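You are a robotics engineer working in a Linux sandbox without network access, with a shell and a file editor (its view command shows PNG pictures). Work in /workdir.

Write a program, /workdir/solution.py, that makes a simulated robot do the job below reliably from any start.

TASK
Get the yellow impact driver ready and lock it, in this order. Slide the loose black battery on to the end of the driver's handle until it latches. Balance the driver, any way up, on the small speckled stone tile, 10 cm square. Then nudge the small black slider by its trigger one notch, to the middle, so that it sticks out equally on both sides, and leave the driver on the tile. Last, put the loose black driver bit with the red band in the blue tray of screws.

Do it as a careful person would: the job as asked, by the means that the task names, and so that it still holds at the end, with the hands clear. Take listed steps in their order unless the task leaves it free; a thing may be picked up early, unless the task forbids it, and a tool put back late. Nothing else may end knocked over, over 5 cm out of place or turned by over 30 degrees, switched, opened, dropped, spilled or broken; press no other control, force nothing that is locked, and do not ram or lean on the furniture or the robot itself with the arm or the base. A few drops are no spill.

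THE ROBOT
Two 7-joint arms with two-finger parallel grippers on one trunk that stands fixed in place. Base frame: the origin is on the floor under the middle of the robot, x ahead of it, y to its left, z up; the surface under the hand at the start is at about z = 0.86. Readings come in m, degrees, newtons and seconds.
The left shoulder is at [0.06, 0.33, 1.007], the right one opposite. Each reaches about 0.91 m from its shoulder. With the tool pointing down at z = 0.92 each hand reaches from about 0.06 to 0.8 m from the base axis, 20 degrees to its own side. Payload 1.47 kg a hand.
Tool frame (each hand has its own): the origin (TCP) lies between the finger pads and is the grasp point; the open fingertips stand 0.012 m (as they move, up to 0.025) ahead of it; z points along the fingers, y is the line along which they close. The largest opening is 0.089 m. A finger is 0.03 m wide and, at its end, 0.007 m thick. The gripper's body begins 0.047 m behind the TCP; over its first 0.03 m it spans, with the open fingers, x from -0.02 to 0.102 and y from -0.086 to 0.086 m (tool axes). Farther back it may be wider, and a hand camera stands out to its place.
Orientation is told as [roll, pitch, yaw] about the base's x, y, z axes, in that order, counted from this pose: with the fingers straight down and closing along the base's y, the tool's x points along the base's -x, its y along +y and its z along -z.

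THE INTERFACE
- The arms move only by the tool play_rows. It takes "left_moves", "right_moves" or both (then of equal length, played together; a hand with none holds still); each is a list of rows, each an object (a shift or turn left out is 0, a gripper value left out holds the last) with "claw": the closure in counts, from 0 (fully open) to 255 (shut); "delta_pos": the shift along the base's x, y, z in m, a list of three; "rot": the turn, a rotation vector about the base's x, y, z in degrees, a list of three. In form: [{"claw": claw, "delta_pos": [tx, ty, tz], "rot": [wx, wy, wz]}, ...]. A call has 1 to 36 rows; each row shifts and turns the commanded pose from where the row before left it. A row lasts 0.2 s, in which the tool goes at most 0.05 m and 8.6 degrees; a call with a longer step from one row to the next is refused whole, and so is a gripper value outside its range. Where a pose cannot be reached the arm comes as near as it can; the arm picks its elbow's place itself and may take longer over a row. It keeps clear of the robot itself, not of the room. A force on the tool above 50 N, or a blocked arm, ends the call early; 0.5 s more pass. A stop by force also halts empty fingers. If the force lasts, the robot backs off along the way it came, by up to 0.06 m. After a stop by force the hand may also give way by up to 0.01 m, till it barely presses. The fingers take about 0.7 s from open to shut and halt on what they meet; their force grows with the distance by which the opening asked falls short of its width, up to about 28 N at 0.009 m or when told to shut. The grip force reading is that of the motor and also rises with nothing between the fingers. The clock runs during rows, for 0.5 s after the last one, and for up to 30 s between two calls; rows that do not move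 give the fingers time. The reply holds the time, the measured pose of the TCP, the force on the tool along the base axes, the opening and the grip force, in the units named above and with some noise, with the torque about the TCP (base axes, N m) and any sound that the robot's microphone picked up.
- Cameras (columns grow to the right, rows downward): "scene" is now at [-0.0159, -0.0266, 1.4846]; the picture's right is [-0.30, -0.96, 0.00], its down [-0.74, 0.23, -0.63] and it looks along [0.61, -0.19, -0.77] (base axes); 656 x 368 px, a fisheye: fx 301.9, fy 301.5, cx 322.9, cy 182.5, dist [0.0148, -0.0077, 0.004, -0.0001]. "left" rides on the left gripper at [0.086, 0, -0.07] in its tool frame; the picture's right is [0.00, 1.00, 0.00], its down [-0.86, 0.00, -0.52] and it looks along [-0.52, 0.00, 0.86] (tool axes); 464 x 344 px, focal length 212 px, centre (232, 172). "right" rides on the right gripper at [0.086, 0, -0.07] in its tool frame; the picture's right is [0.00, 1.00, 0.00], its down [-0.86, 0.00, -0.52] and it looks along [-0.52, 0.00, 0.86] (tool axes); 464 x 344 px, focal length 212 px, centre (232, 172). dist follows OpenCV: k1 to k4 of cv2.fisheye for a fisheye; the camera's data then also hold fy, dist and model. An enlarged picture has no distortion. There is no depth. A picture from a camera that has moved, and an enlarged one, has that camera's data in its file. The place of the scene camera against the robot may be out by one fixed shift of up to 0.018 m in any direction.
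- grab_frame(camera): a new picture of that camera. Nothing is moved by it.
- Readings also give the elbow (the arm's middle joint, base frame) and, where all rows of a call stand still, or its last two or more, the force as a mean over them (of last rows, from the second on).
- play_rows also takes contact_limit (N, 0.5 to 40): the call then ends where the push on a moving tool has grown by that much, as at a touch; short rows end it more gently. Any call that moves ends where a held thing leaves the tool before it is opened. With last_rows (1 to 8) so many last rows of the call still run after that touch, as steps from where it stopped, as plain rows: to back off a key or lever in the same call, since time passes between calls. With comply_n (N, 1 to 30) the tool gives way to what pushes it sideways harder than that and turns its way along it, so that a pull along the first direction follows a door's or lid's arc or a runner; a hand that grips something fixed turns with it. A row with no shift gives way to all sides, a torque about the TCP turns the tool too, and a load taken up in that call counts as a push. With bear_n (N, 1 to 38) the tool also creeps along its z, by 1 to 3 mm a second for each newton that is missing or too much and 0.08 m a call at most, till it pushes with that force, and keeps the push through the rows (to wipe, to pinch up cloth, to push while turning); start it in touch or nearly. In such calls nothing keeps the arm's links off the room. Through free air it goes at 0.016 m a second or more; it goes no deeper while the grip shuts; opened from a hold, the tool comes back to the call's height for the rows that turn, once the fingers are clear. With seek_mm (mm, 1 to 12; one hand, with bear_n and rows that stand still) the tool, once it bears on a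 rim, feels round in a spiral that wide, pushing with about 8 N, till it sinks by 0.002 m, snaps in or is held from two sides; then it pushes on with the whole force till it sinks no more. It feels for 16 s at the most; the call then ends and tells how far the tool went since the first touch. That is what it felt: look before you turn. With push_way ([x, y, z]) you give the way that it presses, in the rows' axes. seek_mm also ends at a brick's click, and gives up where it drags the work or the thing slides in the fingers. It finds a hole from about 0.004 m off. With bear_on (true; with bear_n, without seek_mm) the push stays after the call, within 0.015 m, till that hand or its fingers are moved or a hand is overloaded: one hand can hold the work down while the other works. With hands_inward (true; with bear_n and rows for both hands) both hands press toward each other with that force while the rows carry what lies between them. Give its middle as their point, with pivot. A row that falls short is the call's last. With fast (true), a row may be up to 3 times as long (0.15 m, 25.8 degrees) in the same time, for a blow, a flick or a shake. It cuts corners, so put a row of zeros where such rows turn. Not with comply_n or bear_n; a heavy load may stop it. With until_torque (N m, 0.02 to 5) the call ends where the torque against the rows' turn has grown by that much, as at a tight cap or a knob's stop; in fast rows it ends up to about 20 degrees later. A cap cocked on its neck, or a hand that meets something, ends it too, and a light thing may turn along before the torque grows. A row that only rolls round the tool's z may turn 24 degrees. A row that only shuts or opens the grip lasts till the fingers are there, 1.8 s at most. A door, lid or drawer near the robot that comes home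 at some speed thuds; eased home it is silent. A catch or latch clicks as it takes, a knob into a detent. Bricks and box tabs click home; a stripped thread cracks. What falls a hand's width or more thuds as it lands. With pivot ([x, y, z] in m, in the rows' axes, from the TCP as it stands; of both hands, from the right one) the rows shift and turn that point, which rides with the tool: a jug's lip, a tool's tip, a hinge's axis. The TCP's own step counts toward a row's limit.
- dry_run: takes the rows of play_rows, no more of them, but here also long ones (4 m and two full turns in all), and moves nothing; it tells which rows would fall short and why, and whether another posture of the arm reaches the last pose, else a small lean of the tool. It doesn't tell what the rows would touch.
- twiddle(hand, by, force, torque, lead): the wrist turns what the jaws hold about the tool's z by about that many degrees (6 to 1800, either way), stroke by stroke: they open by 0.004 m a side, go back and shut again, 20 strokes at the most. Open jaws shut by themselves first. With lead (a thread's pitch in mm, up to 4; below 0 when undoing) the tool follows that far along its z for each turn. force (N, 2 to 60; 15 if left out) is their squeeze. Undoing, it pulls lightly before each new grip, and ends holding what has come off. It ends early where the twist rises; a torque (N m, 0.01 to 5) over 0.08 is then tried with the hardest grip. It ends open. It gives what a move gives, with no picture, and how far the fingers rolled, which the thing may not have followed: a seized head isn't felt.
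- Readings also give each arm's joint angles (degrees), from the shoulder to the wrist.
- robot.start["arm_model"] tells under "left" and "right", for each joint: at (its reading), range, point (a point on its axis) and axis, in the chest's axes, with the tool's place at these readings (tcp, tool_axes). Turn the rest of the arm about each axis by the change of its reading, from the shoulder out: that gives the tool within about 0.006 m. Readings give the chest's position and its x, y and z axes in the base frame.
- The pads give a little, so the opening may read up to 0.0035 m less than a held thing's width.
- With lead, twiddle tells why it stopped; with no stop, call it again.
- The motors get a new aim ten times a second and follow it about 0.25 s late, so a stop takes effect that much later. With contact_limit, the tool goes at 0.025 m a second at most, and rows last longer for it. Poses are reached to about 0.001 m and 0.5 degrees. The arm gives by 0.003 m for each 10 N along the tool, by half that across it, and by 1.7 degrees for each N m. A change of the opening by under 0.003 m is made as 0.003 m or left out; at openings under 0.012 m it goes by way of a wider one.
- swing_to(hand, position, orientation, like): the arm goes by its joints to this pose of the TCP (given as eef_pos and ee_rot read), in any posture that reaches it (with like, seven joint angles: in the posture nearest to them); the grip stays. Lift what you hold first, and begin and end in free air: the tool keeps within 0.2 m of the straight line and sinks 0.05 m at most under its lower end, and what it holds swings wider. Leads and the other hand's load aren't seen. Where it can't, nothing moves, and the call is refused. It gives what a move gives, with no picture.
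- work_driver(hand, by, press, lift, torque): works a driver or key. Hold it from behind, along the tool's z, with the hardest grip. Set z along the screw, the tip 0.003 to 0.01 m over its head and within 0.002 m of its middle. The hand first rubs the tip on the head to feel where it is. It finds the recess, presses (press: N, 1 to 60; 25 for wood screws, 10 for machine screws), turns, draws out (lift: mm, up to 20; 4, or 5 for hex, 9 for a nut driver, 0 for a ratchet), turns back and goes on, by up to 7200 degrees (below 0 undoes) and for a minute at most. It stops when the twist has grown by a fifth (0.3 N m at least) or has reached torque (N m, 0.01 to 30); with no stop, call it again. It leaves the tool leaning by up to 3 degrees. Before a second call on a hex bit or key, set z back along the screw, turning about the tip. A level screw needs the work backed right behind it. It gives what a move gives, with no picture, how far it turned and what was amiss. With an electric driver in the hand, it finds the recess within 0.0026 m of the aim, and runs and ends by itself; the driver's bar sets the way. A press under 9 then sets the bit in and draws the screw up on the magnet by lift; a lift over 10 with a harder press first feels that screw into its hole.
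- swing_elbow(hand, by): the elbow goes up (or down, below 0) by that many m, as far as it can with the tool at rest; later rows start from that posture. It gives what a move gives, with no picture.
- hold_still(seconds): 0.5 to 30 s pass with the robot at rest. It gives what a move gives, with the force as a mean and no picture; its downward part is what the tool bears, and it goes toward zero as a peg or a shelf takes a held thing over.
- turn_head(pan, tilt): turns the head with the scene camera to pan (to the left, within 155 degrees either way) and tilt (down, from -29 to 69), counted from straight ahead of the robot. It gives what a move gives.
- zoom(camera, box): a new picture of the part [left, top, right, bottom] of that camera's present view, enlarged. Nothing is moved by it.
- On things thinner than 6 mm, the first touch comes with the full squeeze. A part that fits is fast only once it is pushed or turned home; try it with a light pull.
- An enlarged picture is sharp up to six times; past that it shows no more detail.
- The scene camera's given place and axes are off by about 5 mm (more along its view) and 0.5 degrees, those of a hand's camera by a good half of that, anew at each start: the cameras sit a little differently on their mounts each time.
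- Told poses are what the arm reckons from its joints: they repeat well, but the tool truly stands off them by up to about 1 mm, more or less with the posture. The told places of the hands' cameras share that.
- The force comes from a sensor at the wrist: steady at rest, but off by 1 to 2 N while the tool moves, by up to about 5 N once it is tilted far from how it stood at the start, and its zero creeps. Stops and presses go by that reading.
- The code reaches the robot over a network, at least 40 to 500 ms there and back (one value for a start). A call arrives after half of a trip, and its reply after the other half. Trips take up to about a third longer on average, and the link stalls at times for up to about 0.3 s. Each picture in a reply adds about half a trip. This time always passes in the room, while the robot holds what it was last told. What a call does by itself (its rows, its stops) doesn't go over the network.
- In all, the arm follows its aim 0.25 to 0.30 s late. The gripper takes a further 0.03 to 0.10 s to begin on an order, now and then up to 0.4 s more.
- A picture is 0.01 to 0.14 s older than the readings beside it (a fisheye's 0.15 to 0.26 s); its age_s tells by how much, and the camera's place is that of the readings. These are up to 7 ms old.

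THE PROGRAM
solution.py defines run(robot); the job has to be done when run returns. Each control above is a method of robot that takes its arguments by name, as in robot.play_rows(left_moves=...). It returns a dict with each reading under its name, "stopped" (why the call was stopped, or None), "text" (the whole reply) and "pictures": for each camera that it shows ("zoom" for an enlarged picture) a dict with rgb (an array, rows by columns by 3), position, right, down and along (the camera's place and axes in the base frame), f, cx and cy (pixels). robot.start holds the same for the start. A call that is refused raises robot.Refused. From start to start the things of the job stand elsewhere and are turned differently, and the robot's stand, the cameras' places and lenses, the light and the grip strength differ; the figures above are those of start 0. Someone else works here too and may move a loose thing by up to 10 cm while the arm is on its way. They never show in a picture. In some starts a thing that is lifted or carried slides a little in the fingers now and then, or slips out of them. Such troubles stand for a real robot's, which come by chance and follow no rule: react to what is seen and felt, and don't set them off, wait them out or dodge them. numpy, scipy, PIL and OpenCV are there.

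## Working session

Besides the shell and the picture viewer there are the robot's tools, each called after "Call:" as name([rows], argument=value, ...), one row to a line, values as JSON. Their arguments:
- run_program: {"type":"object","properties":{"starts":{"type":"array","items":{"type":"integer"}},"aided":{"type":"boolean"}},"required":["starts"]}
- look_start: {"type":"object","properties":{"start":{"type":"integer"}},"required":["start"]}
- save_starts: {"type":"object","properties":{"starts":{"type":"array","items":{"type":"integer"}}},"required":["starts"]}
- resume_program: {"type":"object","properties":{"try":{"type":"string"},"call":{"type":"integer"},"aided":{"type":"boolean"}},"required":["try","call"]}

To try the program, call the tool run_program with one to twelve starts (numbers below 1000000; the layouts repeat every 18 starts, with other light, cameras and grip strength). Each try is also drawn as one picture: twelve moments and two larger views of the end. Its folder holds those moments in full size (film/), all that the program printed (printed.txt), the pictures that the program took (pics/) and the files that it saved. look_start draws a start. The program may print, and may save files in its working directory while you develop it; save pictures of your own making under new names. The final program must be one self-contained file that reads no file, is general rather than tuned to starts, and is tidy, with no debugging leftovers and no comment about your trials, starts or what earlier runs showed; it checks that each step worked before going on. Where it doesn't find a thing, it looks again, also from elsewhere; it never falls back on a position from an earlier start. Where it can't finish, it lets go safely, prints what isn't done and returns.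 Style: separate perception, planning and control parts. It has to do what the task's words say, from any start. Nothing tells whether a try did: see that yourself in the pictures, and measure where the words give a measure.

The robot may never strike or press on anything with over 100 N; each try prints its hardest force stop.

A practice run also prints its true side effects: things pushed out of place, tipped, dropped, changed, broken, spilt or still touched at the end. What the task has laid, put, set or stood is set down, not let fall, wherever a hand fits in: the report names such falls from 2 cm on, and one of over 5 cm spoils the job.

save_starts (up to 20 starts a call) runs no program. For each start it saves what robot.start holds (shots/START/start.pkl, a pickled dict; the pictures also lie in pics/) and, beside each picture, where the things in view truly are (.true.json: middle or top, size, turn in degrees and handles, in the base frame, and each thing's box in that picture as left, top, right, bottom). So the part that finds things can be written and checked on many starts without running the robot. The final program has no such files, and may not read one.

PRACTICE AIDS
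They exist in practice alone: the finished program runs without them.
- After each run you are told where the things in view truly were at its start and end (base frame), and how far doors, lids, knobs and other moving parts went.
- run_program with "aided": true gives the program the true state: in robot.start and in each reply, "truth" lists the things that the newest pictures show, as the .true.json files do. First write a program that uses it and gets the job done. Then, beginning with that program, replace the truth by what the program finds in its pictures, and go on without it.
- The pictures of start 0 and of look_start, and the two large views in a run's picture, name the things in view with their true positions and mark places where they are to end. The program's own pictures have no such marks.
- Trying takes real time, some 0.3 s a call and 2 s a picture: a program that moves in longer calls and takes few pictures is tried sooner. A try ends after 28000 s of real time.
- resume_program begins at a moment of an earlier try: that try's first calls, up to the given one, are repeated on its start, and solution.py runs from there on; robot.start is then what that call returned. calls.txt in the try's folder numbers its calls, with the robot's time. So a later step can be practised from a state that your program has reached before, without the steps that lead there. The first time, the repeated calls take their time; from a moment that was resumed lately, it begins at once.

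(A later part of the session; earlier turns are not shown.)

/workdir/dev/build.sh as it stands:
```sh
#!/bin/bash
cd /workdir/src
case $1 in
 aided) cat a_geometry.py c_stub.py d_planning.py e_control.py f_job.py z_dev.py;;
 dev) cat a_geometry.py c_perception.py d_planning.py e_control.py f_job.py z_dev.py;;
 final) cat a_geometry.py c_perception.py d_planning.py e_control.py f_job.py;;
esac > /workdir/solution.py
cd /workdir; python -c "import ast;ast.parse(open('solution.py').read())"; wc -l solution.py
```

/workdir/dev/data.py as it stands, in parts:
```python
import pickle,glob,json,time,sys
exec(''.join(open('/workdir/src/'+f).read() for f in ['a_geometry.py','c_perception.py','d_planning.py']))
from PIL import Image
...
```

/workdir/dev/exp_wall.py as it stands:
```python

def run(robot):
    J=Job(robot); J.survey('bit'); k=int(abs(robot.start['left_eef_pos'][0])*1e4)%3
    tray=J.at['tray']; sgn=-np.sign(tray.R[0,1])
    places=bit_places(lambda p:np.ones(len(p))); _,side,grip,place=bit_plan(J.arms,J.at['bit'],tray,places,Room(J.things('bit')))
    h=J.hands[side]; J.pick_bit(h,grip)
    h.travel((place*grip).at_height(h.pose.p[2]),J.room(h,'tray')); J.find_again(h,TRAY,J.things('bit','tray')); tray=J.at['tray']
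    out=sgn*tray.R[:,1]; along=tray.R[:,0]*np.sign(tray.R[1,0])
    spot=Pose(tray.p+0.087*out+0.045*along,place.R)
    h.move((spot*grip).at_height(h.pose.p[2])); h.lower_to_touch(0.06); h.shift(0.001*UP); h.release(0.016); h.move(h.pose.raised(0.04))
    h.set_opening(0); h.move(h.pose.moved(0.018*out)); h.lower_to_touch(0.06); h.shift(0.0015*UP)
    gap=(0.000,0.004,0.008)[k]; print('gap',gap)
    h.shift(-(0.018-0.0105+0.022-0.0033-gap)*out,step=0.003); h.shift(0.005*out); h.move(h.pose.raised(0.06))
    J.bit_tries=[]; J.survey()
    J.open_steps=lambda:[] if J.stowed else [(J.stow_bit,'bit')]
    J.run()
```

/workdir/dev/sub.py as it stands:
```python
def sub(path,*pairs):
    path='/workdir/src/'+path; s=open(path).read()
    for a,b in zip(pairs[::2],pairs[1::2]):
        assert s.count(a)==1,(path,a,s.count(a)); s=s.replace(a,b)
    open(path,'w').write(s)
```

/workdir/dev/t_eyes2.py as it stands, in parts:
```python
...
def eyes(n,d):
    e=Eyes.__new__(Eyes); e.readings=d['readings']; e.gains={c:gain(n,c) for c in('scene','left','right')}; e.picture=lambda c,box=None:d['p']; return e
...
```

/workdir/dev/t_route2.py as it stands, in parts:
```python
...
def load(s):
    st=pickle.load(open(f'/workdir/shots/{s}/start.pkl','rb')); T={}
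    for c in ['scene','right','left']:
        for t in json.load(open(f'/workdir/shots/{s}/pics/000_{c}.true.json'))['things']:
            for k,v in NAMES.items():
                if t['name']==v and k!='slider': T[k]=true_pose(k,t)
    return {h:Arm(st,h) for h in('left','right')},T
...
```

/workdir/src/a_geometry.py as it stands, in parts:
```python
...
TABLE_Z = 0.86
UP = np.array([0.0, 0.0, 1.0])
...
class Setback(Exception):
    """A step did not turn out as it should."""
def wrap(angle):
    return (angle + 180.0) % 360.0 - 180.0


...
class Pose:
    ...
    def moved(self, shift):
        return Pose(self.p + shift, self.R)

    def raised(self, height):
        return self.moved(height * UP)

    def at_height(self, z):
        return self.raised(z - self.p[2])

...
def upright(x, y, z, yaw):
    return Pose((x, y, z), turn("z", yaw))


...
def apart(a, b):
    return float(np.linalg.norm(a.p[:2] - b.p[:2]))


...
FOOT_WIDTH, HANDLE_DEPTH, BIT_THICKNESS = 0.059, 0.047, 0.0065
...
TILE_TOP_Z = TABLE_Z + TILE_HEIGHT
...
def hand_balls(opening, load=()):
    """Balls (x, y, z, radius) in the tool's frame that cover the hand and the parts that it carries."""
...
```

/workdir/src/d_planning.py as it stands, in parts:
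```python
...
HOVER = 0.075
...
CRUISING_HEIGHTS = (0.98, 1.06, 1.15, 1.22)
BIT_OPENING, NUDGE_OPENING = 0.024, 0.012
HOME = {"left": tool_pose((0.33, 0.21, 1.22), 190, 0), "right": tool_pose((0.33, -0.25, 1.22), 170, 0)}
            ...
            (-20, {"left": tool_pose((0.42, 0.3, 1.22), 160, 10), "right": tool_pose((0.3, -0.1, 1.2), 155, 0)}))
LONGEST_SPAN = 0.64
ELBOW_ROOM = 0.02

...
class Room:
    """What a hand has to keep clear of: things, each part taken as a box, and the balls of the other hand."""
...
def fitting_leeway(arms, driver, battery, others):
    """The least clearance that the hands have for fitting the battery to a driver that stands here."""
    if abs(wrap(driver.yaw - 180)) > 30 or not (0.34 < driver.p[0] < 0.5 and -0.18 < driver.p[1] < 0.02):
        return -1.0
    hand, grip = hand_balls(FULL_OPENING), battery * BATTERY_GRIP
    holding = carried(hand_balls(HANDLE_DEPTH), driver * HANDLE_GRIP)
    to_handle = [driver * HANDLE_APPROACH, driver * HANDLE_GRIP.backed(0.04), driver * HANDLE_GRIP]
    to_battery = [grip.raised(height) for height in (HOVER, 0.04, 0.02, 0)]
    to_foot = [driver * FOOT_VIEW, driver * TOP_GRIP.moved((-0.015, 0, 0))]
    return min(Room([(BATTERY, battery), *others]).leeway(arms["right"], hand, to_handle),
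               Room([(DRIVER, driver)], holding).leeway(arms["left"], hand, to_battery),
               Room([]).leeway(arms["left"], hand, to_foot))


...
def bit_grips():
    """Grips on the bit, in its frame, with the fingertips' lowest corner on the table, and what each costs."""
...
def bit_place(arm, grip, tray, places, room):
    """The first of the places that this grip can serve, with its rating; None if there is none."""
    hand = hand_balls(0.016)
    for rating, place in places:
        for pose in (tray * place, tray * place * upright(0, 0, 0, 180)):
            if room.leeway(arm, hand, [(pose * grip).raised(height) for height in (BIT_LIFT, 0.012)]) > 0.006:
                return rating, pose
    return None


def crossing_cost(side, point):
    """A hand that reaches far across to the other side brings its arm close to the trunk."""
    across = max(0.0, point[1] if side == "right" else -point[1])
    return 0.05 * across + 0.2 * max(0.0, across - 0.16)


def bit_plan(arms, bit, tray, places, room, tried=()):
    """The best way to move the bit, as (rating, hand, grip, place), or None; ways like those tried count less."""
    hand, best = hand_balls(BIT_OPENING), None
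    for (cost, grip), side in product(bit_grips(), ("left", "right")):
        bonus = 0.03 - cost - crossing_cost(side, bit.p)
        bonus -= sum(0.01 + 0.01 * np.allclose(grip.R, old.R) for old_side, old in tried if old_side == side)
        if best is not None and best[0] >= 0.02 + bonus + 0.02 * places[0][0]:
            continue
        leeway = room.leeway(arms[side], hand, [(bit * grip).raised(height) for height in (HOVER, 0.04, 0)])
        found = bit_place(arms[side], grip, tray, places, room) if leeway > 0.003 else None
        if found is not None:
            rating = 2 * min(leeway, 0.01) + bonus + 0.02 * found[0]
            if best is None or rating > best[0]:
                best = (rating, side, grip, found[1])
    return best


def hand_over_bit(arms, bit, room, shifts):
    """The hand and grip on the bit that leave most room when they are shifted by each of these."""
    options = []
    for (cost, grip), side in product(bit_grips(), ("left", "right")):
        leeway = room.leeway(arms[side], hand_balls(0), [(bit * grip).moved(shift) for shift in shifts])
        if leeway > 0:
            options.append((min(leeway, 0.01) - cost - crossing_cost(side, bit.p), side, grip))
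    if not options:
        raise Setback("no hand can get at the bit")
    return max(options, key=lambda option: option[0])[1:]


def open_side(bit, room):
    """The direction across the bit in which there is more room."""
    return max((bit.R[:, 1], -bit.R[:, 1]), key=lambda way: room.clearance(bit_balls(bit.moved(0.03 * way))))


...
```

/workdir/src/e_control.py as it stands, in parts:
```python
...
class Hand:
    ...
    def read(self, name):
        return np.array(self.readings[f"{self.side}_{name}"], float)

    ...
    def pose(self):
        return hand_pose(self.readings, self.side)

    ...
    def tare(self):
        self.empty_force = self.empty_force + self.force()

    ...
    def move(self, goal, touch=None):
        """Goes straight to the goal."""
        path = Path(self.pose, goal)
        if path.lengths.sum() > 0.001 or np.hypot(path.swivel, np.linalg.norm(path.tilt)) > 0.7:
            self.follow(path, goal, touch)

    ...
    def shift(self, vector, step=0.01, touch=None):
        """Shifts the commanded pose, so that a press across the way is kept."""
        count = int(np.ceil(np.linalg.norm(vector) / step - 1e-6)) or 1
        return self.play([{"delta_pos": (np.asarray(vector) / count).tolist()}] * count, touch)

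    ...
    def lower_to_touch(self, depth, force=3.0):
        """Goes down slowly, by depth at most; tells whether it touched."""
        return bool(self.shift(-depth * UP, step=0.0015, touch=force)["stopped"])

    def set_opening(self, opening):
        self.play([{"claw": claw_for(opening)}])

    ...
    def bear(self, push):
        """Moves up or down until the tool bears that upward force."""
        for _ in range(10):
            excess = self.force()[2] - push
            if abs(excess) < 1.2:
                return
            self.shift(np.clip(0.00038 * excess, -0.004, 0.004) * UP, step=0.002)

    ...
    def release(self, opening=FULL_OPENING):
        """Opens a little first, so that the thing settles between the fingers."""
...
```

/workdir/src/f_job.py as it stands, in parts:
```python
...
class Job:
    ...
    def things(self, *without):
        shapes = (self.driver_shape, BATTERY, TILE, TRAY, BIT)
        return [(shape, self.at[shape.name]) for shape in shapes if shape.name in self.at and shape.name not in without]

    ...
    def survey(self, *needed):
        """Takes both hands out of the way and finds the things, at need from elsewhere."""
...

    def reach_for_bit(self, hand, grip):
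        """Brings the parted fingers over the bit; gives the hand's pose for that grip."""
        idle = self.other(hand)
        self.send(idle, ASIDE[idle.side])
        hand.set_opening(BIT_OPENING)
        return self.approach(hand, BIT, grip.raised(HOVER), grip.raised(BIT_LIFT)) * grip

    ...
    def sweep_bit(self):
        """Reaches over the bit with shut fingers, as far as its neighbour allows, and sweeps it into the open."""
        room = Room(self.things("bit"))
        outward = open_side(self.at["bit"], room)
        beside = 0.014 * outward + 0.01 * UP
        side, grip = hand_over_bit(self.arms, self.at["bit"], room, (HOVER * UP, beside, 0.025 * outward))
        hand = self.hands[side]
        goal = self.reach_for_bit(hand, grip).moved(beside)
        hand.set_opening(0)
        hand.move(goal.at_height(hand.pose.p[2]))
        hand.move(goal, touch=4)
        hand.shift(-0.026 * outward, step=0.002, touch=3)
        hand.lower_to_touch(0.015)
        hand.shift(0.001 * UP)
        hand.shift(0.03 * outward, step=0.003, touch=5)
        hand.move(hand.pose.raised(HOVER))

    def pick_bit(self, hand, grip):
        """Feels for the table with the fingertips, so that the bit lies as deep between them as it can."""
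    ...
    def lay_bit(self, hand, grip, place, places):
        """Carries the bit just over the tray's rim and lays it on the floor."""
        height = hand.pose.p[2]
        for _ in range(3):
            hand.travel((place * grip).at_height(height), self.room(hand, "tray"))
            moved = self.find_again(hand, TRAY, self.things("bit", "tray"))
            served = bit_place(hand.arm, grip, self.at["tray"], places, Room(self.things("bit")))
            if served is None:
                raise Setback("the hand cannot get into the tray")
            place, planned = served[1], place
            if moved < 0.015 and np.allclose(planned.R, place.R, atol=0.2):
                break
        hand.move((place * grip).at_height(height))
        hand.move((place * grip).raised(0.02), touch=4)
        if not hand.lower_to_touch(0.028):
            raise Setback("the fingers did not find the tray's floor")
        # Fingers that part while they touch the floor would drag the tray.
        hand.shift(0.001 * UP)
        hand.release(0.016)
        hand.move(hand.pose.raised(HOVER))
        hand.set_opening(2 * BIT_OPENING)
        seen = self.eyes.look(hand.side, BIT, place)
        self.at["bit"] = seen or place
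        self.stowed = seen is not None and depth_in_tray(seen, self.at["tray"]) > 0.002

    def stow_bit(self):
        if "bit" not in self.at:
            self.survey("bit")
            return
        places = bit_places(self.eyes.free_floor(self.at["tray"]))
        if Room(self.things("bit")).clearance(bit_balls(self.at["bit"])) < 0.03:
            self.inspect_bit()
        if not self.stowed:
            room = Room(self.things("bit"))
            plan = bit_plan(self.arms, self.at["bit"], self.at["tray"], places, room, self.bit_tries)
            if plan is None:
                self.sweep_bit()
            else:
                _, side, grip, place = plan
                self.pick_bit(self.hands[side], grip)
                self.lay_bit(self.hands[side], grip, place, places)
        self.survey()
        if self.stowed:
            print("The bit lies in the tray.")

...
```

```bash
cd /workdir; d=runs/035_start85; sed -n 145,178p $d/log.txt | cut -c1-170; grep -n "35[0-9]\.\|34[0-9]\.\|36[0-9]\." $d/calls.txt | head -30 | cut -c1-150
```

```text
== stow_bit
== pick_bit left
 319.2 r p p[0.2703,-0.4806,1.22] F[0.7,-0.4,0.9] M[0.07,0.12,0.01] w0.0124  
 320.9 l p p[0.3298,0.2097,1.2203] F[0.0,-0.4,0.2] M[0.04,0.0,-0.01] w0.0236  
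== approach left bit
 326.0 l p p[0.4044,0.2023,0.9603] F[0.2,-0.2,0.3] M[0.01,0.03,-0.01] w0.0236  
  see#27 look left bit   -> [0.4048,0.2042,0.86]/-54.1 [0.89]
 327.9 l p p[0.4056,0.2038,0.9285] F[0.2,-0.3,0.3] M[0.03,0.04,0.01] w0.0236  
  see#28 look left bit   -> [0.4042,0.2041,0.86]/-53.9 [0.89]
 329.9 l p p[0.4044,0.2047,0.929] F[0.3,-0.4,0.2] M[0.04,0.05,0.0] w0.0236  
 332.3 l p p[0.4039,0.2041,0.8949] F[0.3,-0.2,0.0] M[0.01,0.05,0.0] w0.0236  
 336.5 l p p[0.4039,0.2042,0.8851] F[0.2,-0.3,0.7] M[0.05,0.08,0.0] w0.0236  stopped in row 9 (left hand): TOUCH; the comm
 337.6 l p p[0.404,0.2041,0.8852] F[0.5,-0.2,0.4] M[0.02,0.06,0.0] w0.0236  
 338.9 l p p[0.4039,0.2041,0.8842] F[0.5,-0.5,0.6] M[0.06,0.07,0.0] w0.0000  
 340.4 l p p[0.4043,0.2042,0.885] F[1.1,0.0,2.5] M[0.06,0.04,-0.02] w0.0236  
!! the left hand did not get its grip
run run stow_bit pick_bit grip
== let_go
 341.9 l p p[0.403,0.2043,0.9547] F[-0.2,-0.2,0.2] M[0.01,-0.02,-0.02] w0.0239  
== survey
 345.3 r p p[0.33,-0.2511,1.2205] F[0.3,-0.8,0.3] M[0.11,0.04,-0.01] w0.0124  
 350.3 l p p[0.3299,0.2099,1.2206] F[0.3,-0.6,0.2] M[0.07,0.05,0.0] w0.0239  
  see#31 find driver -> [0.2823,0.0854,0.88]/-14.7 [0.73]
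  see#31 find tray -> [0.5726,0.0483,0.86]/89.5 [0.64]
  see#31 find bit -> [0.363,0.1193,0.86]/118.6 [-0.2]
== stow_bit
== inspect_bit
 359.7 r p p[0.271,-0.478,1.2196] F[0.4,-0.8,1.1] M[0.12,0.07,-0.01] w0.0124  
 360.9 l p p[0.3298,0.2099,1.2208] F[0.4,-0.4,0.2] M[0.04,0.06,0.0] w0.0239  
== approach left bit
 365.5 l p p[0.3603,0.1249,0.9643] F[-0.5,-1.0,-1.6] M[0.05,-0.13,0.04] w0.0239  
  see#32 look left bit   -> [0.3633,0.1224,0.86]/117.3 [0.86]
 367.4 l p p[0.36,0.127,0.9337] F[-0.8,-1.2,-1.7] M[0.08,-0.16,0.06] w0.0239  
  see#33 look left bit   -> [0.3628,0.1213,0.86]/117.1 [0.9]
213:213 340.4 s play_rows
214:214 341.9 s play_rows
215:215 342.4 s dry_run
216:216 345.3 s play_rows
217:217 345.8 s dry_run
218:218 350.3 s play_rows
219:219 351.8 s turn_head
220:220 352.2 s zoom
221:221 352.9 s grab_frame
222:222 353.6 s grab_frame
223:223 356.8 s dry_run
224:224 359.7 s play_rows
225:225 360.9 s play_rows
226:226 361.4 s dry_run
227:227 365.5 s play_rows
228:228 366.0 s grab_frame
229:229 367.4 s play_rows
230:230 367.8 s grab_frame
231:231 369.5 s play_rows
232:232 369.9 s dry_run
784:784 1340.2 s play_rows
785:785 1340.6 s grab_frame
786:786 1342.0 s play_rows
787:787 1342.5 s grab_frame
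788:788 1343.8 s play_rows
789:789 1345.2 s play_rows
790:790 1346.4 s play_rows
791:791 1348.7 s play_rows
792:792 1352.3 s play_rows
793:793 1354.2 s play_rows
```

```bash
cd /workdir; cp -r src src_bak8; python - <<'EOF'
exec(open('/workdir/dev/sub.py').read())
sub('d_planning.py',
'BIT_OPENING, NUDGE_OPENING = 0.024, 0.012','BIT_OPENING, TIGHT_OPENING, NUDGE_OPENING = 0.024, 0.016, 0.012',
'''    hand = hand_balls(0.016)
    for rating, place in places:''','''    hand = hand_balls(TIGHT_OPENING)
    for rating, place in places:''',
'''def bit_plan(arms, bit, tray, places, room, tried=()):
    """The best way to move the bit, as (rating, hand, grip, place), or None; ways like those tried count less."""
    hand, best = hand_balls(BIT_OPENING), None
    for (cost, grip), side in product(bit_grips(), ("left", "right")):
        bonus = 0.03 - cost - crossing_cost(side, bit.p)
        bonus -= sum(0.01 + 0.01 * np.allclose(grip.R, old.R) for old_side, old in tried if old_side == side)
''','''def repeating_cost(side, grip, tried):
    """Ways like those that were tried before count less."""
    return sum(0.01 + 0.01 * np.allclose(grip.R, old.R) for old_side, old in tried if old_side == side)


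def bit_plan(arms, bit, tray, places, room, tried=(), opening=BIT_OPENING):
    """The best way to move the bit with fingers parted that far, as (rating, hand, grip, place), or None."""
    hand, best = hand_balls(opening), None
    for (cost, grip), side in product(bit_grips(), ("left", "right")):
        bonus = 0.03 - cost - crossing_cost(side, bit.p) - repeating_cost(side, grip, tried)
''',
'def hand_over_bit(arms, bit, room, shifts):','def hand_over_bit(arms, bit, room, shifts, tried=()):',
'''            options.append((min(leeway, 0.01) - cost - crossing_cost(side, bit.p), side, grip))
''','''            cost += crossing_cost(side, bit.p) + repeating_cost(side, grip, tried)
            options.append((min(leeway, 0.01) - cost, side, grip))
''',
'''LONGEST_SPAN = 0.64
''','''# Where both hands can work on a driver whose nose points at the robot: least and greatest x and y, and the most skew.
WORK_AREA, WORK_SKEW = np.array([(0.34, -0.18), (0.5, 0.02)]), 30
LONGEST_SPAN = 0.64
''',
'''    if abs(wrap(driver.yaw - 180)) > 30 or not (0.34 < driver.p[0] < 0.5 and -0.18 < driver.p[1] < 0.02):
        return -1.0
''','''    in_area = (WORK_AREA[0] < driver.p[:2]).all() and (driver.p[:2] < WORK_AREA[1]).all()
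    if not in_area or abs(wrap(driver.yaw - 180)) > WORK_SKEW:
        return -1.0
''')
sub('f_job.py',
'''    def reach_for_bit(self, hand, grip):''','''    def reach_for_bit(self, hand, grip, opening=BIT_OPENING):''',
'''        hand.set_opening(BIT_OPENING)
        return self.approach''','''        hand.set_opening(opening)
        return self.approach''',
'''        room = Room(self.things("bit"))
        outward = open_side(self.at["bit"], room)
        beside = 0.014 * outward + 0.01 * UP
        side, grip = hand_over_bit(self.arms, self.at["bit"], room, (HOVER * UP, beside, 0.025 * outward))
        hand = self.hands[side]
        goal = self.reach_for_bit(hand, grip).moved(beside)
        hand.set_opening(0)
        hand.move(goal.at_height(hand.pose.p[2]))
        hand.move(goal, touch=4)
        hand.shift(-0.026 * outward, step=0.002, touch=3)
        hand.lower_to_touch(0.015)
        hand.shift(0.001 * UP)
        hand.shift(0.03 * outward, step=0.003, touch=5)
        hand.move(hand.pose.raised(HOVER))

    def pick_bit(self, hand, grip):''','''        bit, room = self.at["bit"], Room(self.things("bit"))
        outward = open_side(bit, room)
        beside = 0.014 * outward + 0.01 * UP
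        side, grip = hand_over_bit(self.arms, bit, room, (HOVER * UP, beside, 0.025 * outward), self.bit_tries)
        self.bit_tries.append((side, grip))
        hand = self.hands[side]
        on_table = self.reach_for_bit(hand, grip, TIGHT_OPENING)
        hand.set_opening(0)
        hand.move(on_table.moved(beside).at_height(hand.pose.p[2]))
        hand.move(on_table.moved(beside), touch=4)
        hand.shift(-0.026 * outward, step=0.002, touch=3)
        hand.tare()
        hand.lower_to_touch(0.015)
        # Fingertips that have come down on the bit itself drag it along by a light press.
        if hand.pose.p[2] > on_table.p[2] + BIT_THICKNESS / 2:
            hand.bear(4)
        else:
            hand.shift(0.001 * UP)
        hand.shift(0.03 * outward, step=0.003, touch=8)
        hand.move(hand.pose.raised(HOVER))
        self.survey("bit")
        if apart(self.at["bit"], bit) < 0.005:
            raise Setback("the bit does not come away from its neighbour")

    def pick_bit(self, hand, grip, opening):''',
'''        goal = self.reach_for_bit(hand, grip)
        hand.move(goal.raised(0.01), touch=4)''','''        goal = self.reach_for_bit(hand, grip, opening)
        hand.move(goal.raised(0.01), touch=4)''',
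'hand.release(0.016)','hand.release(TIGHT_OPENING)',
'''        if not self.stowed:
            room = Room(self.things("bit"))
            plan = bit_plan(self.arms, self.at["bit"], self.at["tray"], places, room, self.bit_tries)
            if plan is None:
                self.sweep_bit()
            else:
                _, side, grip, place = plan
                self.pick_bit(self.hands[side], grip)
                self.lay_bit(self.hands[side], grip, place, places)
        self.survey()
''','''        if not self.stowed and not self.carry_bit(places):
            self.sweep_bit()
            return
        self.survey()
''',
'''    def stow_bit(self):
''','''    def carry_bit(self, places):
        """Takes the bit to the tray; tells whether there was room for a grip on it."""
        room = Room(self.things("bit"))
        for opening in (BIT_OPENING, TIGHT_OPENING):
            plan = bit_plan(self.arms, self.at["bit"], self.at["tray"], places, room, self.bit_tries, opening)
            if plan is not None:
                _, side, grip, place = plan
                self.pick_bit(self.hands[side], grip, opening)
                self.lay_bit(self.hands[side], grip, place, places)
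                return True
        return False

    def stow_bit(self):
''')
EOF
cat > dev/exp_85.py <<'EOF'

def run(robot):
    J=Job(robot); J.latched=J.balanced=J.locked=True; J.slider_side=-1
    J.at={'driver':upright(0.283,0.086,TILE_TOP_Z,-15),'tile':upright(0.291,0.086,TABLE_Z,90)}
    for e in J.eyes.mount_errors: J.eyes.mount_errors[e]=MOUNT[e]
    if SWEEP:
        c=J.carry_bit; n=[0]
        def first(p):
            n[0]+=1
            return n[0]>1 and c(p)
        J.carry_bit=first
    J.run()
EOF
head -1 runs/035_start85/log.txt
```

```text
mount {'left': [4.1,2.2,-6.5],'right': [-0.2,-1.3,2.5]}
```

```bash
cd /workdir; bash dev/build.sh dev; echo "
MOUNT={'left':np.array([4.1,2.2,-6.5])/1e3,'right':np.array([-0.2,-1.3,2.5])/1e3}; SWEEP=0" >> solution.py; cat dev/exp_85.py >> solution.py
```

```text
1705 solution.py
```

Call:
resume_program(try="035_start85", call=218)

```text
start 85: the program crashed; ended at 351 s after 0 calls; force stops 0; side effects: none; picture: runs/036_start85/film.png
truly, at the start (base frame, m): yellow impact driver middle [0.39, -0.1, 0.948], turned 180.0 degrees; black countertop sample middle [0.291, 0.086, 0.87], turned 90.0 degrees; yellow impact driver direction slider middle [0.419, -0.096, 0.918], slid to 0.004 (shut -0.004, open 0.004); driver bit middle [0.407, 0.202, 0.864], turned 126.0 degrees; screw tray middle [0.57, 0.05, 0.877], turned -90.0 degrees; yellow impact driver trigger middle [0.398, -0.1, 0.938], slid to -0.0 (shut 0.0, open 0.008); yellow impact driver battery middle [0.315, -0.03, 0.883], turned 180.0 degrees; cabinet screw middle [0.541, 0.099, 0.868], turned -88.0 degrees; cabinet screw middle [0.562, 0.097, 0.868], turned -94.0 degrees; cabinet screw middle [0.542, 0.029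, 0.868], turned -85.0 degrees; cabinet screw middle [0.56, 0.029, 0.868], turned -88.0 degrees; cabinet screw middle [0.582, 0.097, 0.868], turned -96.0 degrees; caulking gun trigger middle [0.375, -0.304, 0.878], turned to -0.0 degrees (shut 0.0, open 20.0); microfiber cloth middle [0.551, 0.33, 0.866], its own corners [[0.601, 0.431, 0.863], [0.598, 0.43, 0.869], [0.595, 0.231, 0.869], [0.599, 0.231, 0.863]], 52% lying open
truly, at the end (base frame, m): yellow impact driver middle [0.313, 0.079, 0.968], turned -15.0 degrees; black countertop sample middle [0.291, 0.086, 0.87], turned 90.0 degrees; yellow impact driver direction slider middle [0.284, 0.086, 0.938], slid to 0.0004 (shut -0.004, open 0.004); driver bit middle [0.365, 0.12, 0.863], turned 117.0 degrees; screw tray middle [0.57, 0.05, 0.877], turned -90.0 degrees; yellow impact driver battery middle [0.284, 0.086, 1.079], turned -15.0 degrees; yellow impact driver trigger middle [0.305, 0.08, 0.958], slid to -0.0 (shut 0.0, open 0.008); caulking gun trigger middle [0.375, -0.304, 0.878], turned to -0.0 degrees (shut 0.0, open 20.0); caulking gun middle [0.363, -0.363, 0.881], turned 10.0 degrees; tack cloth middle [0.318, 0.396, 0.863], its own corners [[0.39, 0.486, 0.864], [0.234, 0.469, 0.863], [0.248, 0.312, 0.863], [0.404, 0.329, 0.864]], 100% lying open; cabinet screw middle [0.541, 0.099, 0.868], turned -88.0 degrees; microfiber cloth middle [0.551, 0.33, 0.866], its own corners [[0.601, 0.431, 0.863], [0.598, 0.43, 0.869], [0.595, 0.231, 0.869], [0.599, 0.231, 0.863]], 52% lying open; cabinet screw middle [0.562, 0.097, 0.868], turned -94.0 degrees
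truly, parts that move: yellow impact driver direction slider slides from -4 (shut) to 4 (open) mm: 4 at the start, 0.4 to 4 on the way, 0.4 at the end; yellow impact driver trigger slides from 0 (shut) to 8 (open) mm: -0 at the start, -0 to -0 on the way, -0 at the end; caulking gun trigger turns from 0 (shut) to 20 (open) degrees: -0 at the start, -0 to -0 on the way, -0 at the end
Traceback (most recent call last):
  File "solution.py", line 1710, in run
    J=Job(robot); J.latched=J.balanced=J.locked=True; J.slider_side=-1
  File "solution.py", line 1152, in __init__
    self.eyes = Eyes(robot, readings)
                ~~~~^^^^^^^^^^^^^^^^^
  File "solution.py", line 502, in __init__
    hand, view = hand_pose(robot.start, side), View(robot.start["pictures"][side])
                                                    ~~~~~~~~~~~~~~~~~~~~~~~^^^^^^
KeyError: 'left'
```

```bash
cd /workdir; sed -i "s/^def run(robot):$/def run(robot):\n    for c in ('left','right','scene'): robot.start.setdefault('pictures',{})[c]=robot.grab_frame(camera=c)['pictures'][c]/" dev/exp_85.py; bash dev/build.sh dev; echo "
MOUNT={'left':np.array([4.1,2.2,-6.5])/1e3,'right':np.array([-0.2,-1.3,2.5])/1e3}; SWEEP=0" >> solution.py; cat dev/exp_85.py >> solution.py; tail -14 solution.py
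```

```text
1705 solution.py
MOUNT={'left':np.array([4.1,2.2,-6.5])/1e3,'right':np.array([-0.2,-1.3,2.5])/1e3}; SWEEP=0

def run(robot):
    for c in ('left','right','scene'): robot.start.setdefault('pictures',{})[c]=robot.grab_frame(camera=c)['pictures'][c]
    J=Job(robot); J.latched=J.balanced=J.locked=True; J.slider_side=-1
    J.at={'driver':upright(0.283,0.086,TILE_TOP_Z,-15),'tile':upright(0.291,0.086,TABLE_Z,90)}
    for e in J.eyes.mount_errors: J.eyes.mount_errors[e]=MOUNT[e]
    if SWEEP:
        c=J.carry_bit; n=[0]
        def first(p):
            n[0]+=1
            return n[0]>1 and c(p)
        J.carry_bit=first
    J.run()
```

Call:
resume_program(try="035_start85", call=218)

```text
start 85: the program ran to its end; ended at 486 s after 80 calls; force stops 0; side effects: none; picture: runs/037_start85/film.png
truly, at the start (base frame, m): yellow impact driver middle [0.39, -0.1, 0.948], turned 180.0 degrees; black countertop sample middle [0.291, 0.086, 0.87], turned 90.0 degrees; yellow impact driver direction slider middle [0.419, -0.096, 0.918], slid to 0.004 (shut -0.004, open 0.004); driver bit middle [0.407, 0.202, 0.864], turned 126.0 degrees; screw tray middle [0.57, 0.05, 0.877], turned -90.0 degrees; yellow impact driver trigger middle [0.398, -0.1, 0.938], slid to -0.0 (shut 0.0, open 0.008); yellow impact driver battery middle [0.315, -0.03, 0.883], turned 180.0 degrees; cabinet screw middle [0.541, 0.099, 0.868], turned -88.0 degrees; cabinet screw middle [0.562, 0.097, 0.868], turned -94.0 degrees; cabinet screw middle [0.542, 0.029, 0.868], turned -85.0 degrees; cabinet screw middle [0.56, 0.029, 0.868], turned -88.0 degrees; cabinet screw middle [0.582, 0.097, 0.868], turned -96.0 degrees; caulking gun trigger middle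 [0.375, -0.304, 0.878], turned to -0.0 degrees (shut 0.0, open 20.0); microfiber cloth middle [0.551, 0.33, 0.866], its own corners [[0.601, 0.431, 0.863], [0.598, 0.43, 0.869], [0.595, 0.231, 0.869], [0.599, 0.231, 0.863]], 52% lying open
truly, at the end (base frame, m): yellow impact driver middle [0.313, 0.079, 0.968], turned -15.0 degrees; black countertop sample middle [0.291, 0.086, 0.87], turned 90.0 degrees; yellow impact driver direction slider middle [0.284, 0.086, 0.938], slid to 0.0004 (shut -0.004, open 0.004); driver bit middle [0.588, 0.02, 0.867], turned 90.0 degrees; screw tray middle [0.57, 0.05, 0.877], turned -90.0 degrees; yellow impact driver battery middle [0.284, 0.086, 1.079], turned -15.0 degrees; yellow impact driver trigger middle [0.305, 0.08, 0.958], slid to -0.0 (shut 0.0, open 0.008); caulking gun trigger middle [0.375, -0.304, 0.878], turned to -0.0 degrees (shut 0.0, open 20.0); caulking gun middle [0.363, -0.363, 0.881], turned 10.0 degrees; tack cloth middle [0.318, 0.396, 0.863], its own corners [[0.39, 0.486, 0.864], [0.234, 0.469, 0.863], [0.248, 0.312, 0.863], [0.404, 0.329, 0.864]], 100% lying open; cabinet screw middle [0.541, 0.098, 0.868], turned -88.0 degrees; microfiber cloth middle [0.551, 0.33, 0.866], its own corners [[0.601, 0.431, 0.863], [0.598, 0.43, 0.869], [0.595, 0.231, 0.869], [0.599, 0.231, 0.863]], 52% lying open; cabinet screw middle [0.562, 0.097, 0.868], turned -94.0 degrees; cabinet screw middle [0.582, 0.097, 0.868], turned -96.0 degrees
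truly, parts that move: yellow impact driver direction slider slides from -4 (shut) to 4 (open) mm: 4 at the start, 0.4 to 4 on the way, 0.4 at the end; yellow impact driver trigger slides from 0 (shut) to 8 (open) mm: -0 at the start, -0 to -0 on the way, -0 at the end; caulking gun trigger turns from 0 (shut) to 20 (open) degrees: -0 at the start, -0 to -0 on the way, -0 at the end
The bit lies in the tray.
The job is done.
```

```bash
cd /workdir; cut -c1-170 runs/037_start85/log.txt | head -70
```

```text
== let_go
== survey
  see#3 find driver -> [0.2825,0.0852,0.88]/-14.9 [0.72]
  see#3 find tray None -> [0.5731,0.0476,0.86]/89.8 [0.62]
  see#3 find bit None -> [0.3628,0.119,0.86]/118.2 [0.08]
== stow_bit
== inspect_bit
 362.9 r p p[0.2707,-0.4789,1.22] F[0.6,-0.9,0.5] M[0.13,0.09,-0.01] w0.0124  
 364.0 l p p[0.3302,0.2099,1.2206] F[0.3,-0.5,0.4] M[0.07,0.06,-0.01] w0.0239  
== approach left bit
 368.2 l p p[0.3594,0.1248,0.9638] F[-0.7,-1.1,-1.2] M[0.1,-0.13,0.06] w0.0239  
 369.4 l p p[0.3599,0.1235,0.9645] F[-0.6,-0.9,-1.4] M[0.06,-0.14,0.04] w0.0239  
  see#4 look left bit   -> [0.3632,0.1218,0.86]/116.7 [0.88]
 371.2 l p p[0.3613,0.1274,0.934] F[-0.8,-1.0,-1.5] M[0.06,-0.16,0.06] w0.0239  
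  see#5 look left bit   -> [0.3631,0.1209,0.86]/116.7 [0.88]
 372.9 l p p[0.3599,0.125,0.9325] F[-0.6,-1.0,-1.6] M[0.04,-0.15,0.05] w0.0239  
== sweep_bit
 374.7 l p p[0.3601,0.1252,0.9326] F[-0.3,-0.9,-1.7] M[0.04,-0.12,0.03] w0.0161  
== approach left bit
 376.2 l p p[0.3609,0.1263,0.9641] F[-0.5,-1.1,-1.2] M[0.08,-0.11,0.05] w0.0161  
  see#6 look left bit   -> [0.3631,0.121,0.86]/117.2 [0.85]
 378.1 l p p[0.3598,0.1253,0.9334] F[-0.9,-1.2,-1.6] M[0.07,-0.16,0.08] w0.0161  
  see#7 look left bit   -> [0.3632,0.1209,0.86]/116.1 [0.81]
 380.1 l p p[0.3617,0.1267,0.9332] F[-0.6,-1.0,-1.7] M[0.04,-0.15,0.04] w0.0161  
 381.4 l p p[0.3616,0.1266,0.9333] F[-0.5,-1.0,-1.7] M[0.05,-0.13,0.03] w0.0000  
 382.6 l p p[0.3733,0.1318,0.9336] F[-0.6,-1.3,-1.4] M[0.09,-0.13,0.05] w0.0000  
 385.1 l p p[0.3732,0.1318,0.8986] F[-0.7,-1.2,-1.3] M[0.09,-0.14,0.07] w0.0000  
 388.6 l p p[0.3496,0.1204,0.8992] F[-0.7,-1.1,-1.7] M[0.05,-0.15,0.05] w0.0000  
 391.9 l p p[0.35,0.1202,0.896] F[-0.7,-0.9,-1.0] M[0.07,-0.14,0.06] w0.0000  stopped in row 5 (left hand): TOUCH; the comm
 394.6 l p p[0.3502,0.1201,0.8959] F[-0.5,-1.1,0.7] M[0.03,-0.1,0.03] w0.0000  
 397.1 l p p[0.3502,0.1201,0.8959] F[-2.0,-0.2,3.6] M[0.01,-0.06,0.02] w0.0000  
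 401.4 l p p[0.377,0.1335,0.8948] F[-1.7,-1.4,1.8] M[0.09,-0.1,0.05] w0.0000  
 402.8 l p p[0.376,0.1345,0.9683] F[-0.7,-1.1,-1.8] M[0.05,-0.15,0.05] w0.0000  
== survey bit
 405.5 r p p[0.3297,-0.2501,1.2201] F[0.7,-1.1,0.9] M[0.13,0.1,-0.02] w0.0124  
 409.6 l p p[0.3302,0.2097,1.2198] F[0.6,-0.6,0.2] M[0.07,0.09,0.0] w0.0000  
  see#10 find driver -> [0.2825,0.0853,0.88]/-14.6 [0.71]
  see#10 find tray -> [0.5734,0.0476,0.86]/90.0 [0.61]
  see#10 find bit -> [0.3835,0.1299,0.86]/-64.1 [0.54]
== stow_bit
== pick_bit left 0.0240
 419.0 r p p[0.2693,-0.48,1.2205] F[0.4,-0.2,0.8] M[0.06,0.07,-0.01] w0.0124  
 420.3 l p p[0.3303,0.2097,1.2193] F[0.5,-0.7,0.4] M[0.09,0.08,-0.01] w0.0239  
== approach left bit
 435.2 l p p[0.3807,0.1348,0.9641] F[-0.3,-1.2,-1.4] M[0.09,-0.1,0.04] w0.0239  
  see#11 look left bit   -> [0.3843,0.1316,0.86]/-64.9 [0.78]
 437.1 l p p[0.382,0.1362,0.9333] F[-0.4,-1.0,-1.6] M[0.06,-0.11,0.04] w0.0239  
  see#12 look left bit   -> [0.3854,0.1295,0.86]/-65.4 [0.64]
 439.1 l p p[0.3836,0.1348,0.9324] F[-0.2,-1.1,-1.4] M[0.08,-0.08,0.02] w0.0239  
 441.4 l p p[0.3829,0.1346,0.8997] F[-0.5,-1.1,-1.4] M[0.08,-0.11,0.04] w0.0239  
 445.7 l p p[0.383,0.1348,0.8892] F[-0.6,-1.2,-1.2] M[0.09,-0.12,0.06] w0.0239  stopped in row 9 (left hand): TOUCH; the comm
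 446.9 l p p[0.3831,0.1347,0.8892] F[-0.6,-1.1,-1.1] M[0.09,-0.12,0.06] w0.0239  
 448.5 l p p[0.3833,0.1348,0.8889] F[0.1,-1.1,1.2] M[0.12,-0.11,0.06] w0.0071  
 450.0 l p p[0.3819,0.1349,0.9325] F[-0.7,-1.4,-1.7] M[0.1,-0.14,0.06] w0.0071  
== lay_bit left 
 454.3 l p p[0.592,0.0222,0.9323] F[-0.4,-1.4,-1.4] M[0.14,-0.08,0.01] w0.0071  
  see#13 look left tray  -> [0.57,0.0497,0.86]/90.0 [0.71]
 456.1 l p p[0.5879,0.0261,0.9322] F[-0.5,-1.3,-1.2] M[0.14,-0.08,0.01] w0.0071  
 457.8 l p p[0.5882,0.0247,0.9138] F[-0.5,-1.5,-1.1] M[0.16,-0.07,0.03] w0.0071  
 462.1 l p p[0.5881,0.0246,0.8928] F[-0.4,-1.5,-0.8] M[0.13,-0.09,0.02] w0.0071  stopped in row 17 (left hand): TOUCH; the com
 463.3 l p p[0.5879,0.0249,0.8937] F[-0.5,-1.3,-1.3] M[0.13,-0.08,0.03] w0.0071  
 464.6 l p p[0.588,0.0248,0.8939] F[-0.6,-1.3,-1.1] M[0.13,-0.09,0.03] w0.0139  
 466.2 l p p[0.5878,0.0254,0.9692] F[-0.9,-1.3,-1.1] M[0.12,-0.12,0.04] w0.0139  
 467.7 l p p[0.5879,0.0253,0.9692] F[-0.6,-1.4,-1.0] M[0.14,-0.09,0.02] w0.0480  
  see#14 look left bit -> [0.5876,0.0225,0.864]/-90.4 [0.76]
== survey
 471.8 r p p[0.3298,-0.2513,1.2202] F[0.4,-1.0,1.0] M[0.15,0.07,-0.01] w0.0124  
 480.4 l p p[0.3303,0.2094,1.2194] F[0.3,-0.6,0.5] M[0.08,0.06,0.01] w0.0480  
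 482.1 l s p[0.3299,0.2094,1.2208] F[0.4,-0.3,0.5] M[0.03,0.05,-0.01] w0.0480  
  see#17 find driver -> [0.2826,0.0852,0.88]/-14.4 [0.72]
```

```bash
cd /workdir; sed -i 's/J.pick_bit(h,grip)/J.pick_bit(h,grip,BIT_OPENING)/; s/gap=(0.000,0.004,0.008)\[k\]/gap=(0.001,0.006,0.010)[k]/' dev/exp_wall.py; bash dev/build.sh dev; cat dev/exp_wall.py >> solution.py; python - <<'EOF'
import pickle,os
for s in range(0,18):
    if os.path.exists(f'shots/{s}'):
        st=pickle.load(open(f'shots/{s}/start.pkl','rb')); print(s,int(abs(st['left_eef_pos'][0])*1e4)%3,end='; ')
EOF
grep -l "gap" runs/*/printed.txt | head
```

```text
1705 solution.py
0 1; 1 0; 2 1; 3 0; 4 0; 5 2; 6 1; 7 1; 8 2; 9 1; 10 2; 11 2; 12 0; 13 2; 14 2; 15 0; 16 2; 17 0; runs/028_start0/printed.txt
runs/028_start5/printed.txt
runs/028_start7/printed.txt
runs/029_start0/printed.txt
runs/029_start7/printed.txt
```

Call:
run_program(starts=[3,7,5], aided=true)

```text
start 3: the program ran to its end; ended at 186 s after 118 calls; force stops 0; side effects: none; picture: runs/038_start3/film.png
truly, at the start (base frame, m): yellow impact driver middle [0.39, -0.15, 0.948], turned 180.0 degrees; black countertop sample middle [0.31, 0.079, 0.87], turned 4.0 degrees; yellow impact driver direction slider middle [0.419, -0.146, 0.918], slid to 0.004 (shut -0.004, open 0.004); driver bit middle [0.514, 0.146, 0.864], turned 19.0 degrees; screw tray middle [0.57, 0.0, 0.877], turned -90.0 degrees; yellow impact driver trigger middle [0.398, -0.15, 0.938], slid to -0.0 (shut 0.0, open 0.008); yellow impact driver battery middle [0.315, -0.08, 0.883], turned 180.0 degrees; cabinet screw middle [0.541, 0.049, 0.868], turned -88.0 degrees; cabinet screw middle [0.562, 0.047, 0.868], turned -94.0 degrees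; cabinet screw middle [0.542, -0.021, 0.868], turned -85.0 degrees; cabinet screw middle [0.582, 0.047, 0.868], turned -96.0 degrees; cabinet screw middle [0.56, -0.021, 0.868], turned -88.0 degrees; microfiber cloth middle [0.551, 0.28, 0.866], its own corners [[0.601, 0.381, 0.863], [0.598, 0.38, 0.869], [0.595, 0.181, 0.869], [0.599, 0.181, 0.863]], 52% lying open; caulking gun trigger middle [0.375, -0.354, 0.878], turned to -0.0 degrees (shut 0.0, open 20.0); tack cloth middle [0.318, 0.346, 0.863], its own corners [[0.39, 0.436, 0.864], [0.234, 0.419, 0.863], [0.248, 0.262, 0.863], [0.404, 0.279, 0.864]], 100% lying open; shipping label middle [0.688, -0.03, 0.88], turned -90.0 degrees
truly, at the end (base frame, m): yellow impact driver middle [0.39, -0.15, 0.948], turned 180.0 degrees; black countertop sample middle [0.31, 0.079, 0.87], turned 4.0 degrees; yellow impact driver direction slider middle [0.419, -0.146, 0.918], slid to 0.004 (shut -0.004, open 0.004); driver bit middle [0.61, -0.037, 0.867], turned 84.0 degrees; screw tray middle [0.586, -0.004, 0.877], turned -95.0 degrees; yellow impact driver trigger middle [0.398, -0.15, 0.938], slid to -0.0 (shut 0.0, open 0.008); caulking gun trigger middle [0.375, -0.354, 0.878], turned to -0.0 degrees (shut 0.0, open 20.0); yellow impact driver battery middle [0.315, -0.08, 0.883], turned 180.0 degrees; tack cloth middle [0.318, 0.346, 0.863], its own corners [[0.39, 0.436, 0.864], [0.234, 0.419, 0.863], [0.248, 0.262, 0.863], [0.404, 0.279, 0.864]], 100% lying open; caulking gun middle [0.363, -0.413, 0.881], turned 10.0 degrees; yellow impact driver battery gauge button middle [0.256, -0.062, 0.892], slid to -0.0 (shut 0.0, open 0.003); yellow impact driver battery release catch middle [0.256, -0.08, 0.873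], slid to -0.0 (shut 0.0, open 0.003); microfiber cloth middle [0.551, 0.28, 0.866], its own corners [[0.601, 0.381, 0.863], [0.598, 0.38, 0.869], [0.595, 0.181, 0.869], [0.599, 0.181, 0.863]], 52% lying open
truly, parts that move: yellow impact driver direction slider slides from -4 (shut) to 4 (open) mm: 4 at the start, 4 to 4 on the way, 4 at the end; yellow impact driver trigger slides from 0 (shut) to 8 (open) mm: -0 at the start, -0 to -0 on the way, -0 at the end; caulking gun trigger turns from 0 (shut) to 20 (open) degrees: -0 at the start, -0 to -0 on the way, -0 at the end; yellow impact driver battery gauge button slides from 0 (shut) to 3 (open) mm: -0 at the start, -0 to -0 on the way, -0 at the end; yellow impact driver battery release catch slides from 0 (shut) to 3 (open) mm: -0 at the start, -0 to -0 on the way, -0 at the end
gap 0.001
The bit lies in the tray.
The job is done.

start 7: the program crashed; ended at 19 s after 17 calls; force stops 0; side effects: none; picture: runs/038_start7/film.png
truly, at the start (base frame, m): yellow impact driver middle [0.39, -0.1, 0.948], turned 180.0 degrees; black countertop sample middle [0.395, 0.24, 0.87], turned -72.0 degrees; yellow impact driver direction slider middle [0.419, -0.096, 0.918], slid to 0.004 (shut -0.004, open 0.004); driver bit middle [0.259, 0.206, 0.864], turned 134.0 degrees; screw tray middle [0.57, 0.05, 0.877], turned -90.0 degrees; yellow impact driver trigger middle [0.398, -0.1, 0.938], slid to -0.0 (shut 0.0, open 0.008); yellow impact driver battery middle [0.315, -0.03, 0.883], turned -180.0 degrees; caulking gun trigger middle [0.375, -0.304, 0.878], turned to -0.0 degrees (shut 0.0, open 20.0); cabinet screw middle [0.541, 0.099, 0.868], turned -88.0 degrees; caulking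 gun middle [0.363, -0.362, 0.881], turned 10.0 degrees; cabinet screw middle [0.562, 0.097, 0.868], turned -94.0 degrees; cabinet screw middle [0.542, 0.029, 0.868], turned -85.0 degrees; cabinet screw middle [0.582, 0.097, 0.868], turned -96.0 degrees; cabinet screw middle [0.56, 0.03, 0.868], turned -88.0 degrees
truly, at the end (base frame, m): yellow impact driver middle [0.39, -0.1, 0.948], turned 180.0 degrees; black countertop sample middle [0.395, 0.24, 0.87], turned -72.0 degrees; yellow impact driver direction slider middle [0.419, -0.096, 0.918], slid to 0.004 (shut -0.004, open 0.004); driver bit middle [0.279, 0.137, 0.863], turned 135.0 degrees; screw tray middle [0.57, 0.05, 0.877], turned -90.0 degrees; tack cloth middle [0.318, 0.397, 0.863], its own corners [[0.39, 0.486, 0.864], [0.233, 0.469, 0.863], [0.248, 0.312, 0.863], [0.404, 0.329, 0.864]], 100% lying open; yellow impact driver battery gauge button middle [0.256, -0.012, 0.892], slid to -0.0 (shut 0.0, open 0.003); yellow impact driver battery release catch middle [0.256, -0.03, 0.873], slid to -0.0 (shut 0.0, open 0.003); yellow impact driver battery middle [0.315, -0.03, 0.883], turned -180.0 degrees; cabinet screw middle [0.541, 0.099, 0.868], turned -88.0 degrees; microfiber cloth middle [0.551, 0.33, 0.866], its own corners [[0.601, 0.431, 0.863], [0.598, 0.43, 0.869], [0.595, 0.231, 0.869], [0.599, 0.231, 0.863]], 52% lying open; cabinet screw middle [0.562, 0.097, 0.868], turned -94.0 degrees; yellow impact driver trigger middle [0.398, -0.1, 0.938], slid to -0.0 (shut 0.0, open 0.008); cabinet screw middle [0.542, 0.029, 0.868], turned -85.0 degrees; cabinet screw middle [0.582, 0.097, 0.868], turned -96.0 degrees; caulking gun middle [0.363, -0.362, 0.881], turned 10.0 degrees
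truly, parts that move: yellow impact driver direction slider slides from -4 (shut) to 4 (open) mm: 4 at the start, 4 to 4 on the way, 4 at the end; yellow impact driver trigger slides from 0 (shut) to 8 (open) mm: -0 at the start, -0 to -0 on the way, -0 at the end; caulking gun trigger turns from 0 (shut) to 20 (open) degrees: -0 at the start, -0 to -0 on the way, -0 at the end; yellow impact driver battery gauge button slides from 0 (shut) to 3 (open) mm: -0 at the start, -0 to -0 on the way, -0 at the end; yellow impact driver battery release catch slides from 0 (shut) to 3 (open) mm: -0 at the start, -0 to -0 on the way, -0 at the end
Traceback (most recent call last):
  File "solution.py", line 1711, in run
    h=J.hands[side]; J.pick_bit(h,grip,BIT_OPENING)
                     ~~~~~~~~~~^^^^^^^^^^^^^^^^^^^^
  File "solution.py", line 1689, in g
    t=time.process_time(); r=f(self,*a,**k)
                             ~^^^^^^^^^^^^^
  File "solution.py", line 1562, in pick_bit
    goal = self.reach_for_bit(hand, grip, opening)
  File "solution.py", line 1523, in reach_for_bit
    return self.approach(hand, BIT, grip.raised(HOVER), grip.raised(BIT_LIFT)) * grip
           ~~~~~~~~~~~~~^^^^^^^^^^^^^^^^^^^^^^^^^^^^^^^^^^^^^^^^^^^^^^^^^^^^^^
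  File "solution.py", line 1689, in g
    t=time.process_time(); r=f(self,*a,**k)
                             ~^^^^^^^^^^^^^
  File "solution.py", line 1229, in approach
    raise Setback(f"the {shape.name} is not where it was")
<run_path>.Setback: the bit is not where it was

start 5: the program ran to its end; ended at 173 s after 123 calls; force stops 0; side effects: none; picture: runs/038_start5/film.png
truly, at the start (base frame, m): yellow impact driver middle [0.39, -0.1, 0.948], turned 180.0 degrees; black countertop sample middle [0.398, 0.199, 0.87], turned 49.0 degrees; yellow impact driver direction slider middle [0.419, -0.096, 0.918], slid to 0.004 (shut -0.004, open 0.004); driver bit middle [0.26, 0.085, 0.864], turned 129.0 degrees; screw tray middle [0.57, 0.05, 0.877], turned -90.0 degrees; yellow impact driver trigger middle [0.398, -0.1, 0.938], slid to -0.0 (shut 0.0, open 0.008); caulking gun trigger middle [0.375, -0.304, 0.878], turned to -0.0 degrees (shut 0.0, open 20.0); yellow impact driver battery middle [0.315, -0.03, 0.883], turned 180.0 degrees; cabinet screw middle [0.541, 0.099, 0.868], turned -88.0 degrees; caulking gun middle [0.363, -0.363, 0.881], turned 10.0 degrees; cabinet screw middle [0.562, 0.097, 0.868], turned -94.0 degrees; cabinet screw middle [0.542, 0.029, 0.868], turned -85.0 degrees; cabinet screw middle [0.582, 0.097, 0.868], turned -96.0 degrees; cabinet screw middle [0.56, 0.029, 0.868], turned -88.0 degrees; tack cloth middle [0.318, 0.396, 0.863], its own corners [[0.39, 0.486, 0.864], [0.234, 0.469, 0.863], [0.248, 0.312, 0.863], [0.404, 0.329, 0.864]], 100% lying open
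truly, at the end (base frame, m): yellow impact driver middle [0.39, -0.1, 0.948], turned 180.0 degrees; black countertop sample middle [0.398, 0.199, 0.87], turned 49.0 degrees; yellow impact driver direction slider middle [0.419, -0.096, 0.918], slid to 0.004 (shut -0.004, open 0.004); driver bit middle [0.594, 0.015, 0.867], turned 86.0 degrees; screw tray middle [0.581, 0.047, 0.877], turned -94.0 degrees; yellow impact driver trigger middle [0.398, -0.1, 0.938], slid to -0.0 (shut 0.0, open 0.008); caulking gun trigger middle [0.375, -0.304, 0.878], turned to -0.0 degrees (shut 0.0, open 20.0); caulking gun middle [0.363, -0.363, 0.881], turned 10.0 degrees; tack cloth middle [0.318, 0.396, 0.863], its own corners [[0.39, 0.486, 0.864], [0.234, 0.469, 0.863], [0.248, 0.312, 0.863], [0.404, 0.329, 0.864]], 100% lying open; yellow impact driver battery middle [0.315, -0.03, 0.883], turned 180.0 degrees; yellow impact driver battery release catch middle [0.256, -0.03, 0.873], slid to -0.0 (shut 0.0, open 0.003); microfiber cloth middle [0.551, 0.33, 0.866], its own corners [[0.601, 0.431, 0.863], [0.598, 0.43, 0.869], [0.595, 0.231, 0.869], [0.599, 0.231, 0.863]], 52% lying open; cabinet screw middle [0.555, 0.097, 0.868], turned -91.0 degrees; cabinet screw middle [0.576, 0.095, 0.868], turned -97.0 degrees
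truly, parts that move: yellow impact driver direction slider slides from -4 (shut) to 4 (open) mm: 4 at the start, 4 to 4 on the way, 4 at the end; yellow impact driver trigger slides from 0 (shut) to 8 (open) mm: -0 at the start, -0 to -0 on the way, -0 at the end; caulking gun trigger turns from 0 (shut) to 20 (open) degrees: -0 at the start, -0 to -0 on the way, -0 at the end; yellow impact driver battery gauge button slides from 0 (shut) to 3 (open) mm: -0 at the start, -0 to -0 on the way, -0 at the end; yellow impact driver battery release catch slides from 0 (shut) to 3 (open) mm: -0 at the start, -0 to -0 on the way, -0 at the end
gap 0.01
The bit lies in the tray.
The job is done.
```

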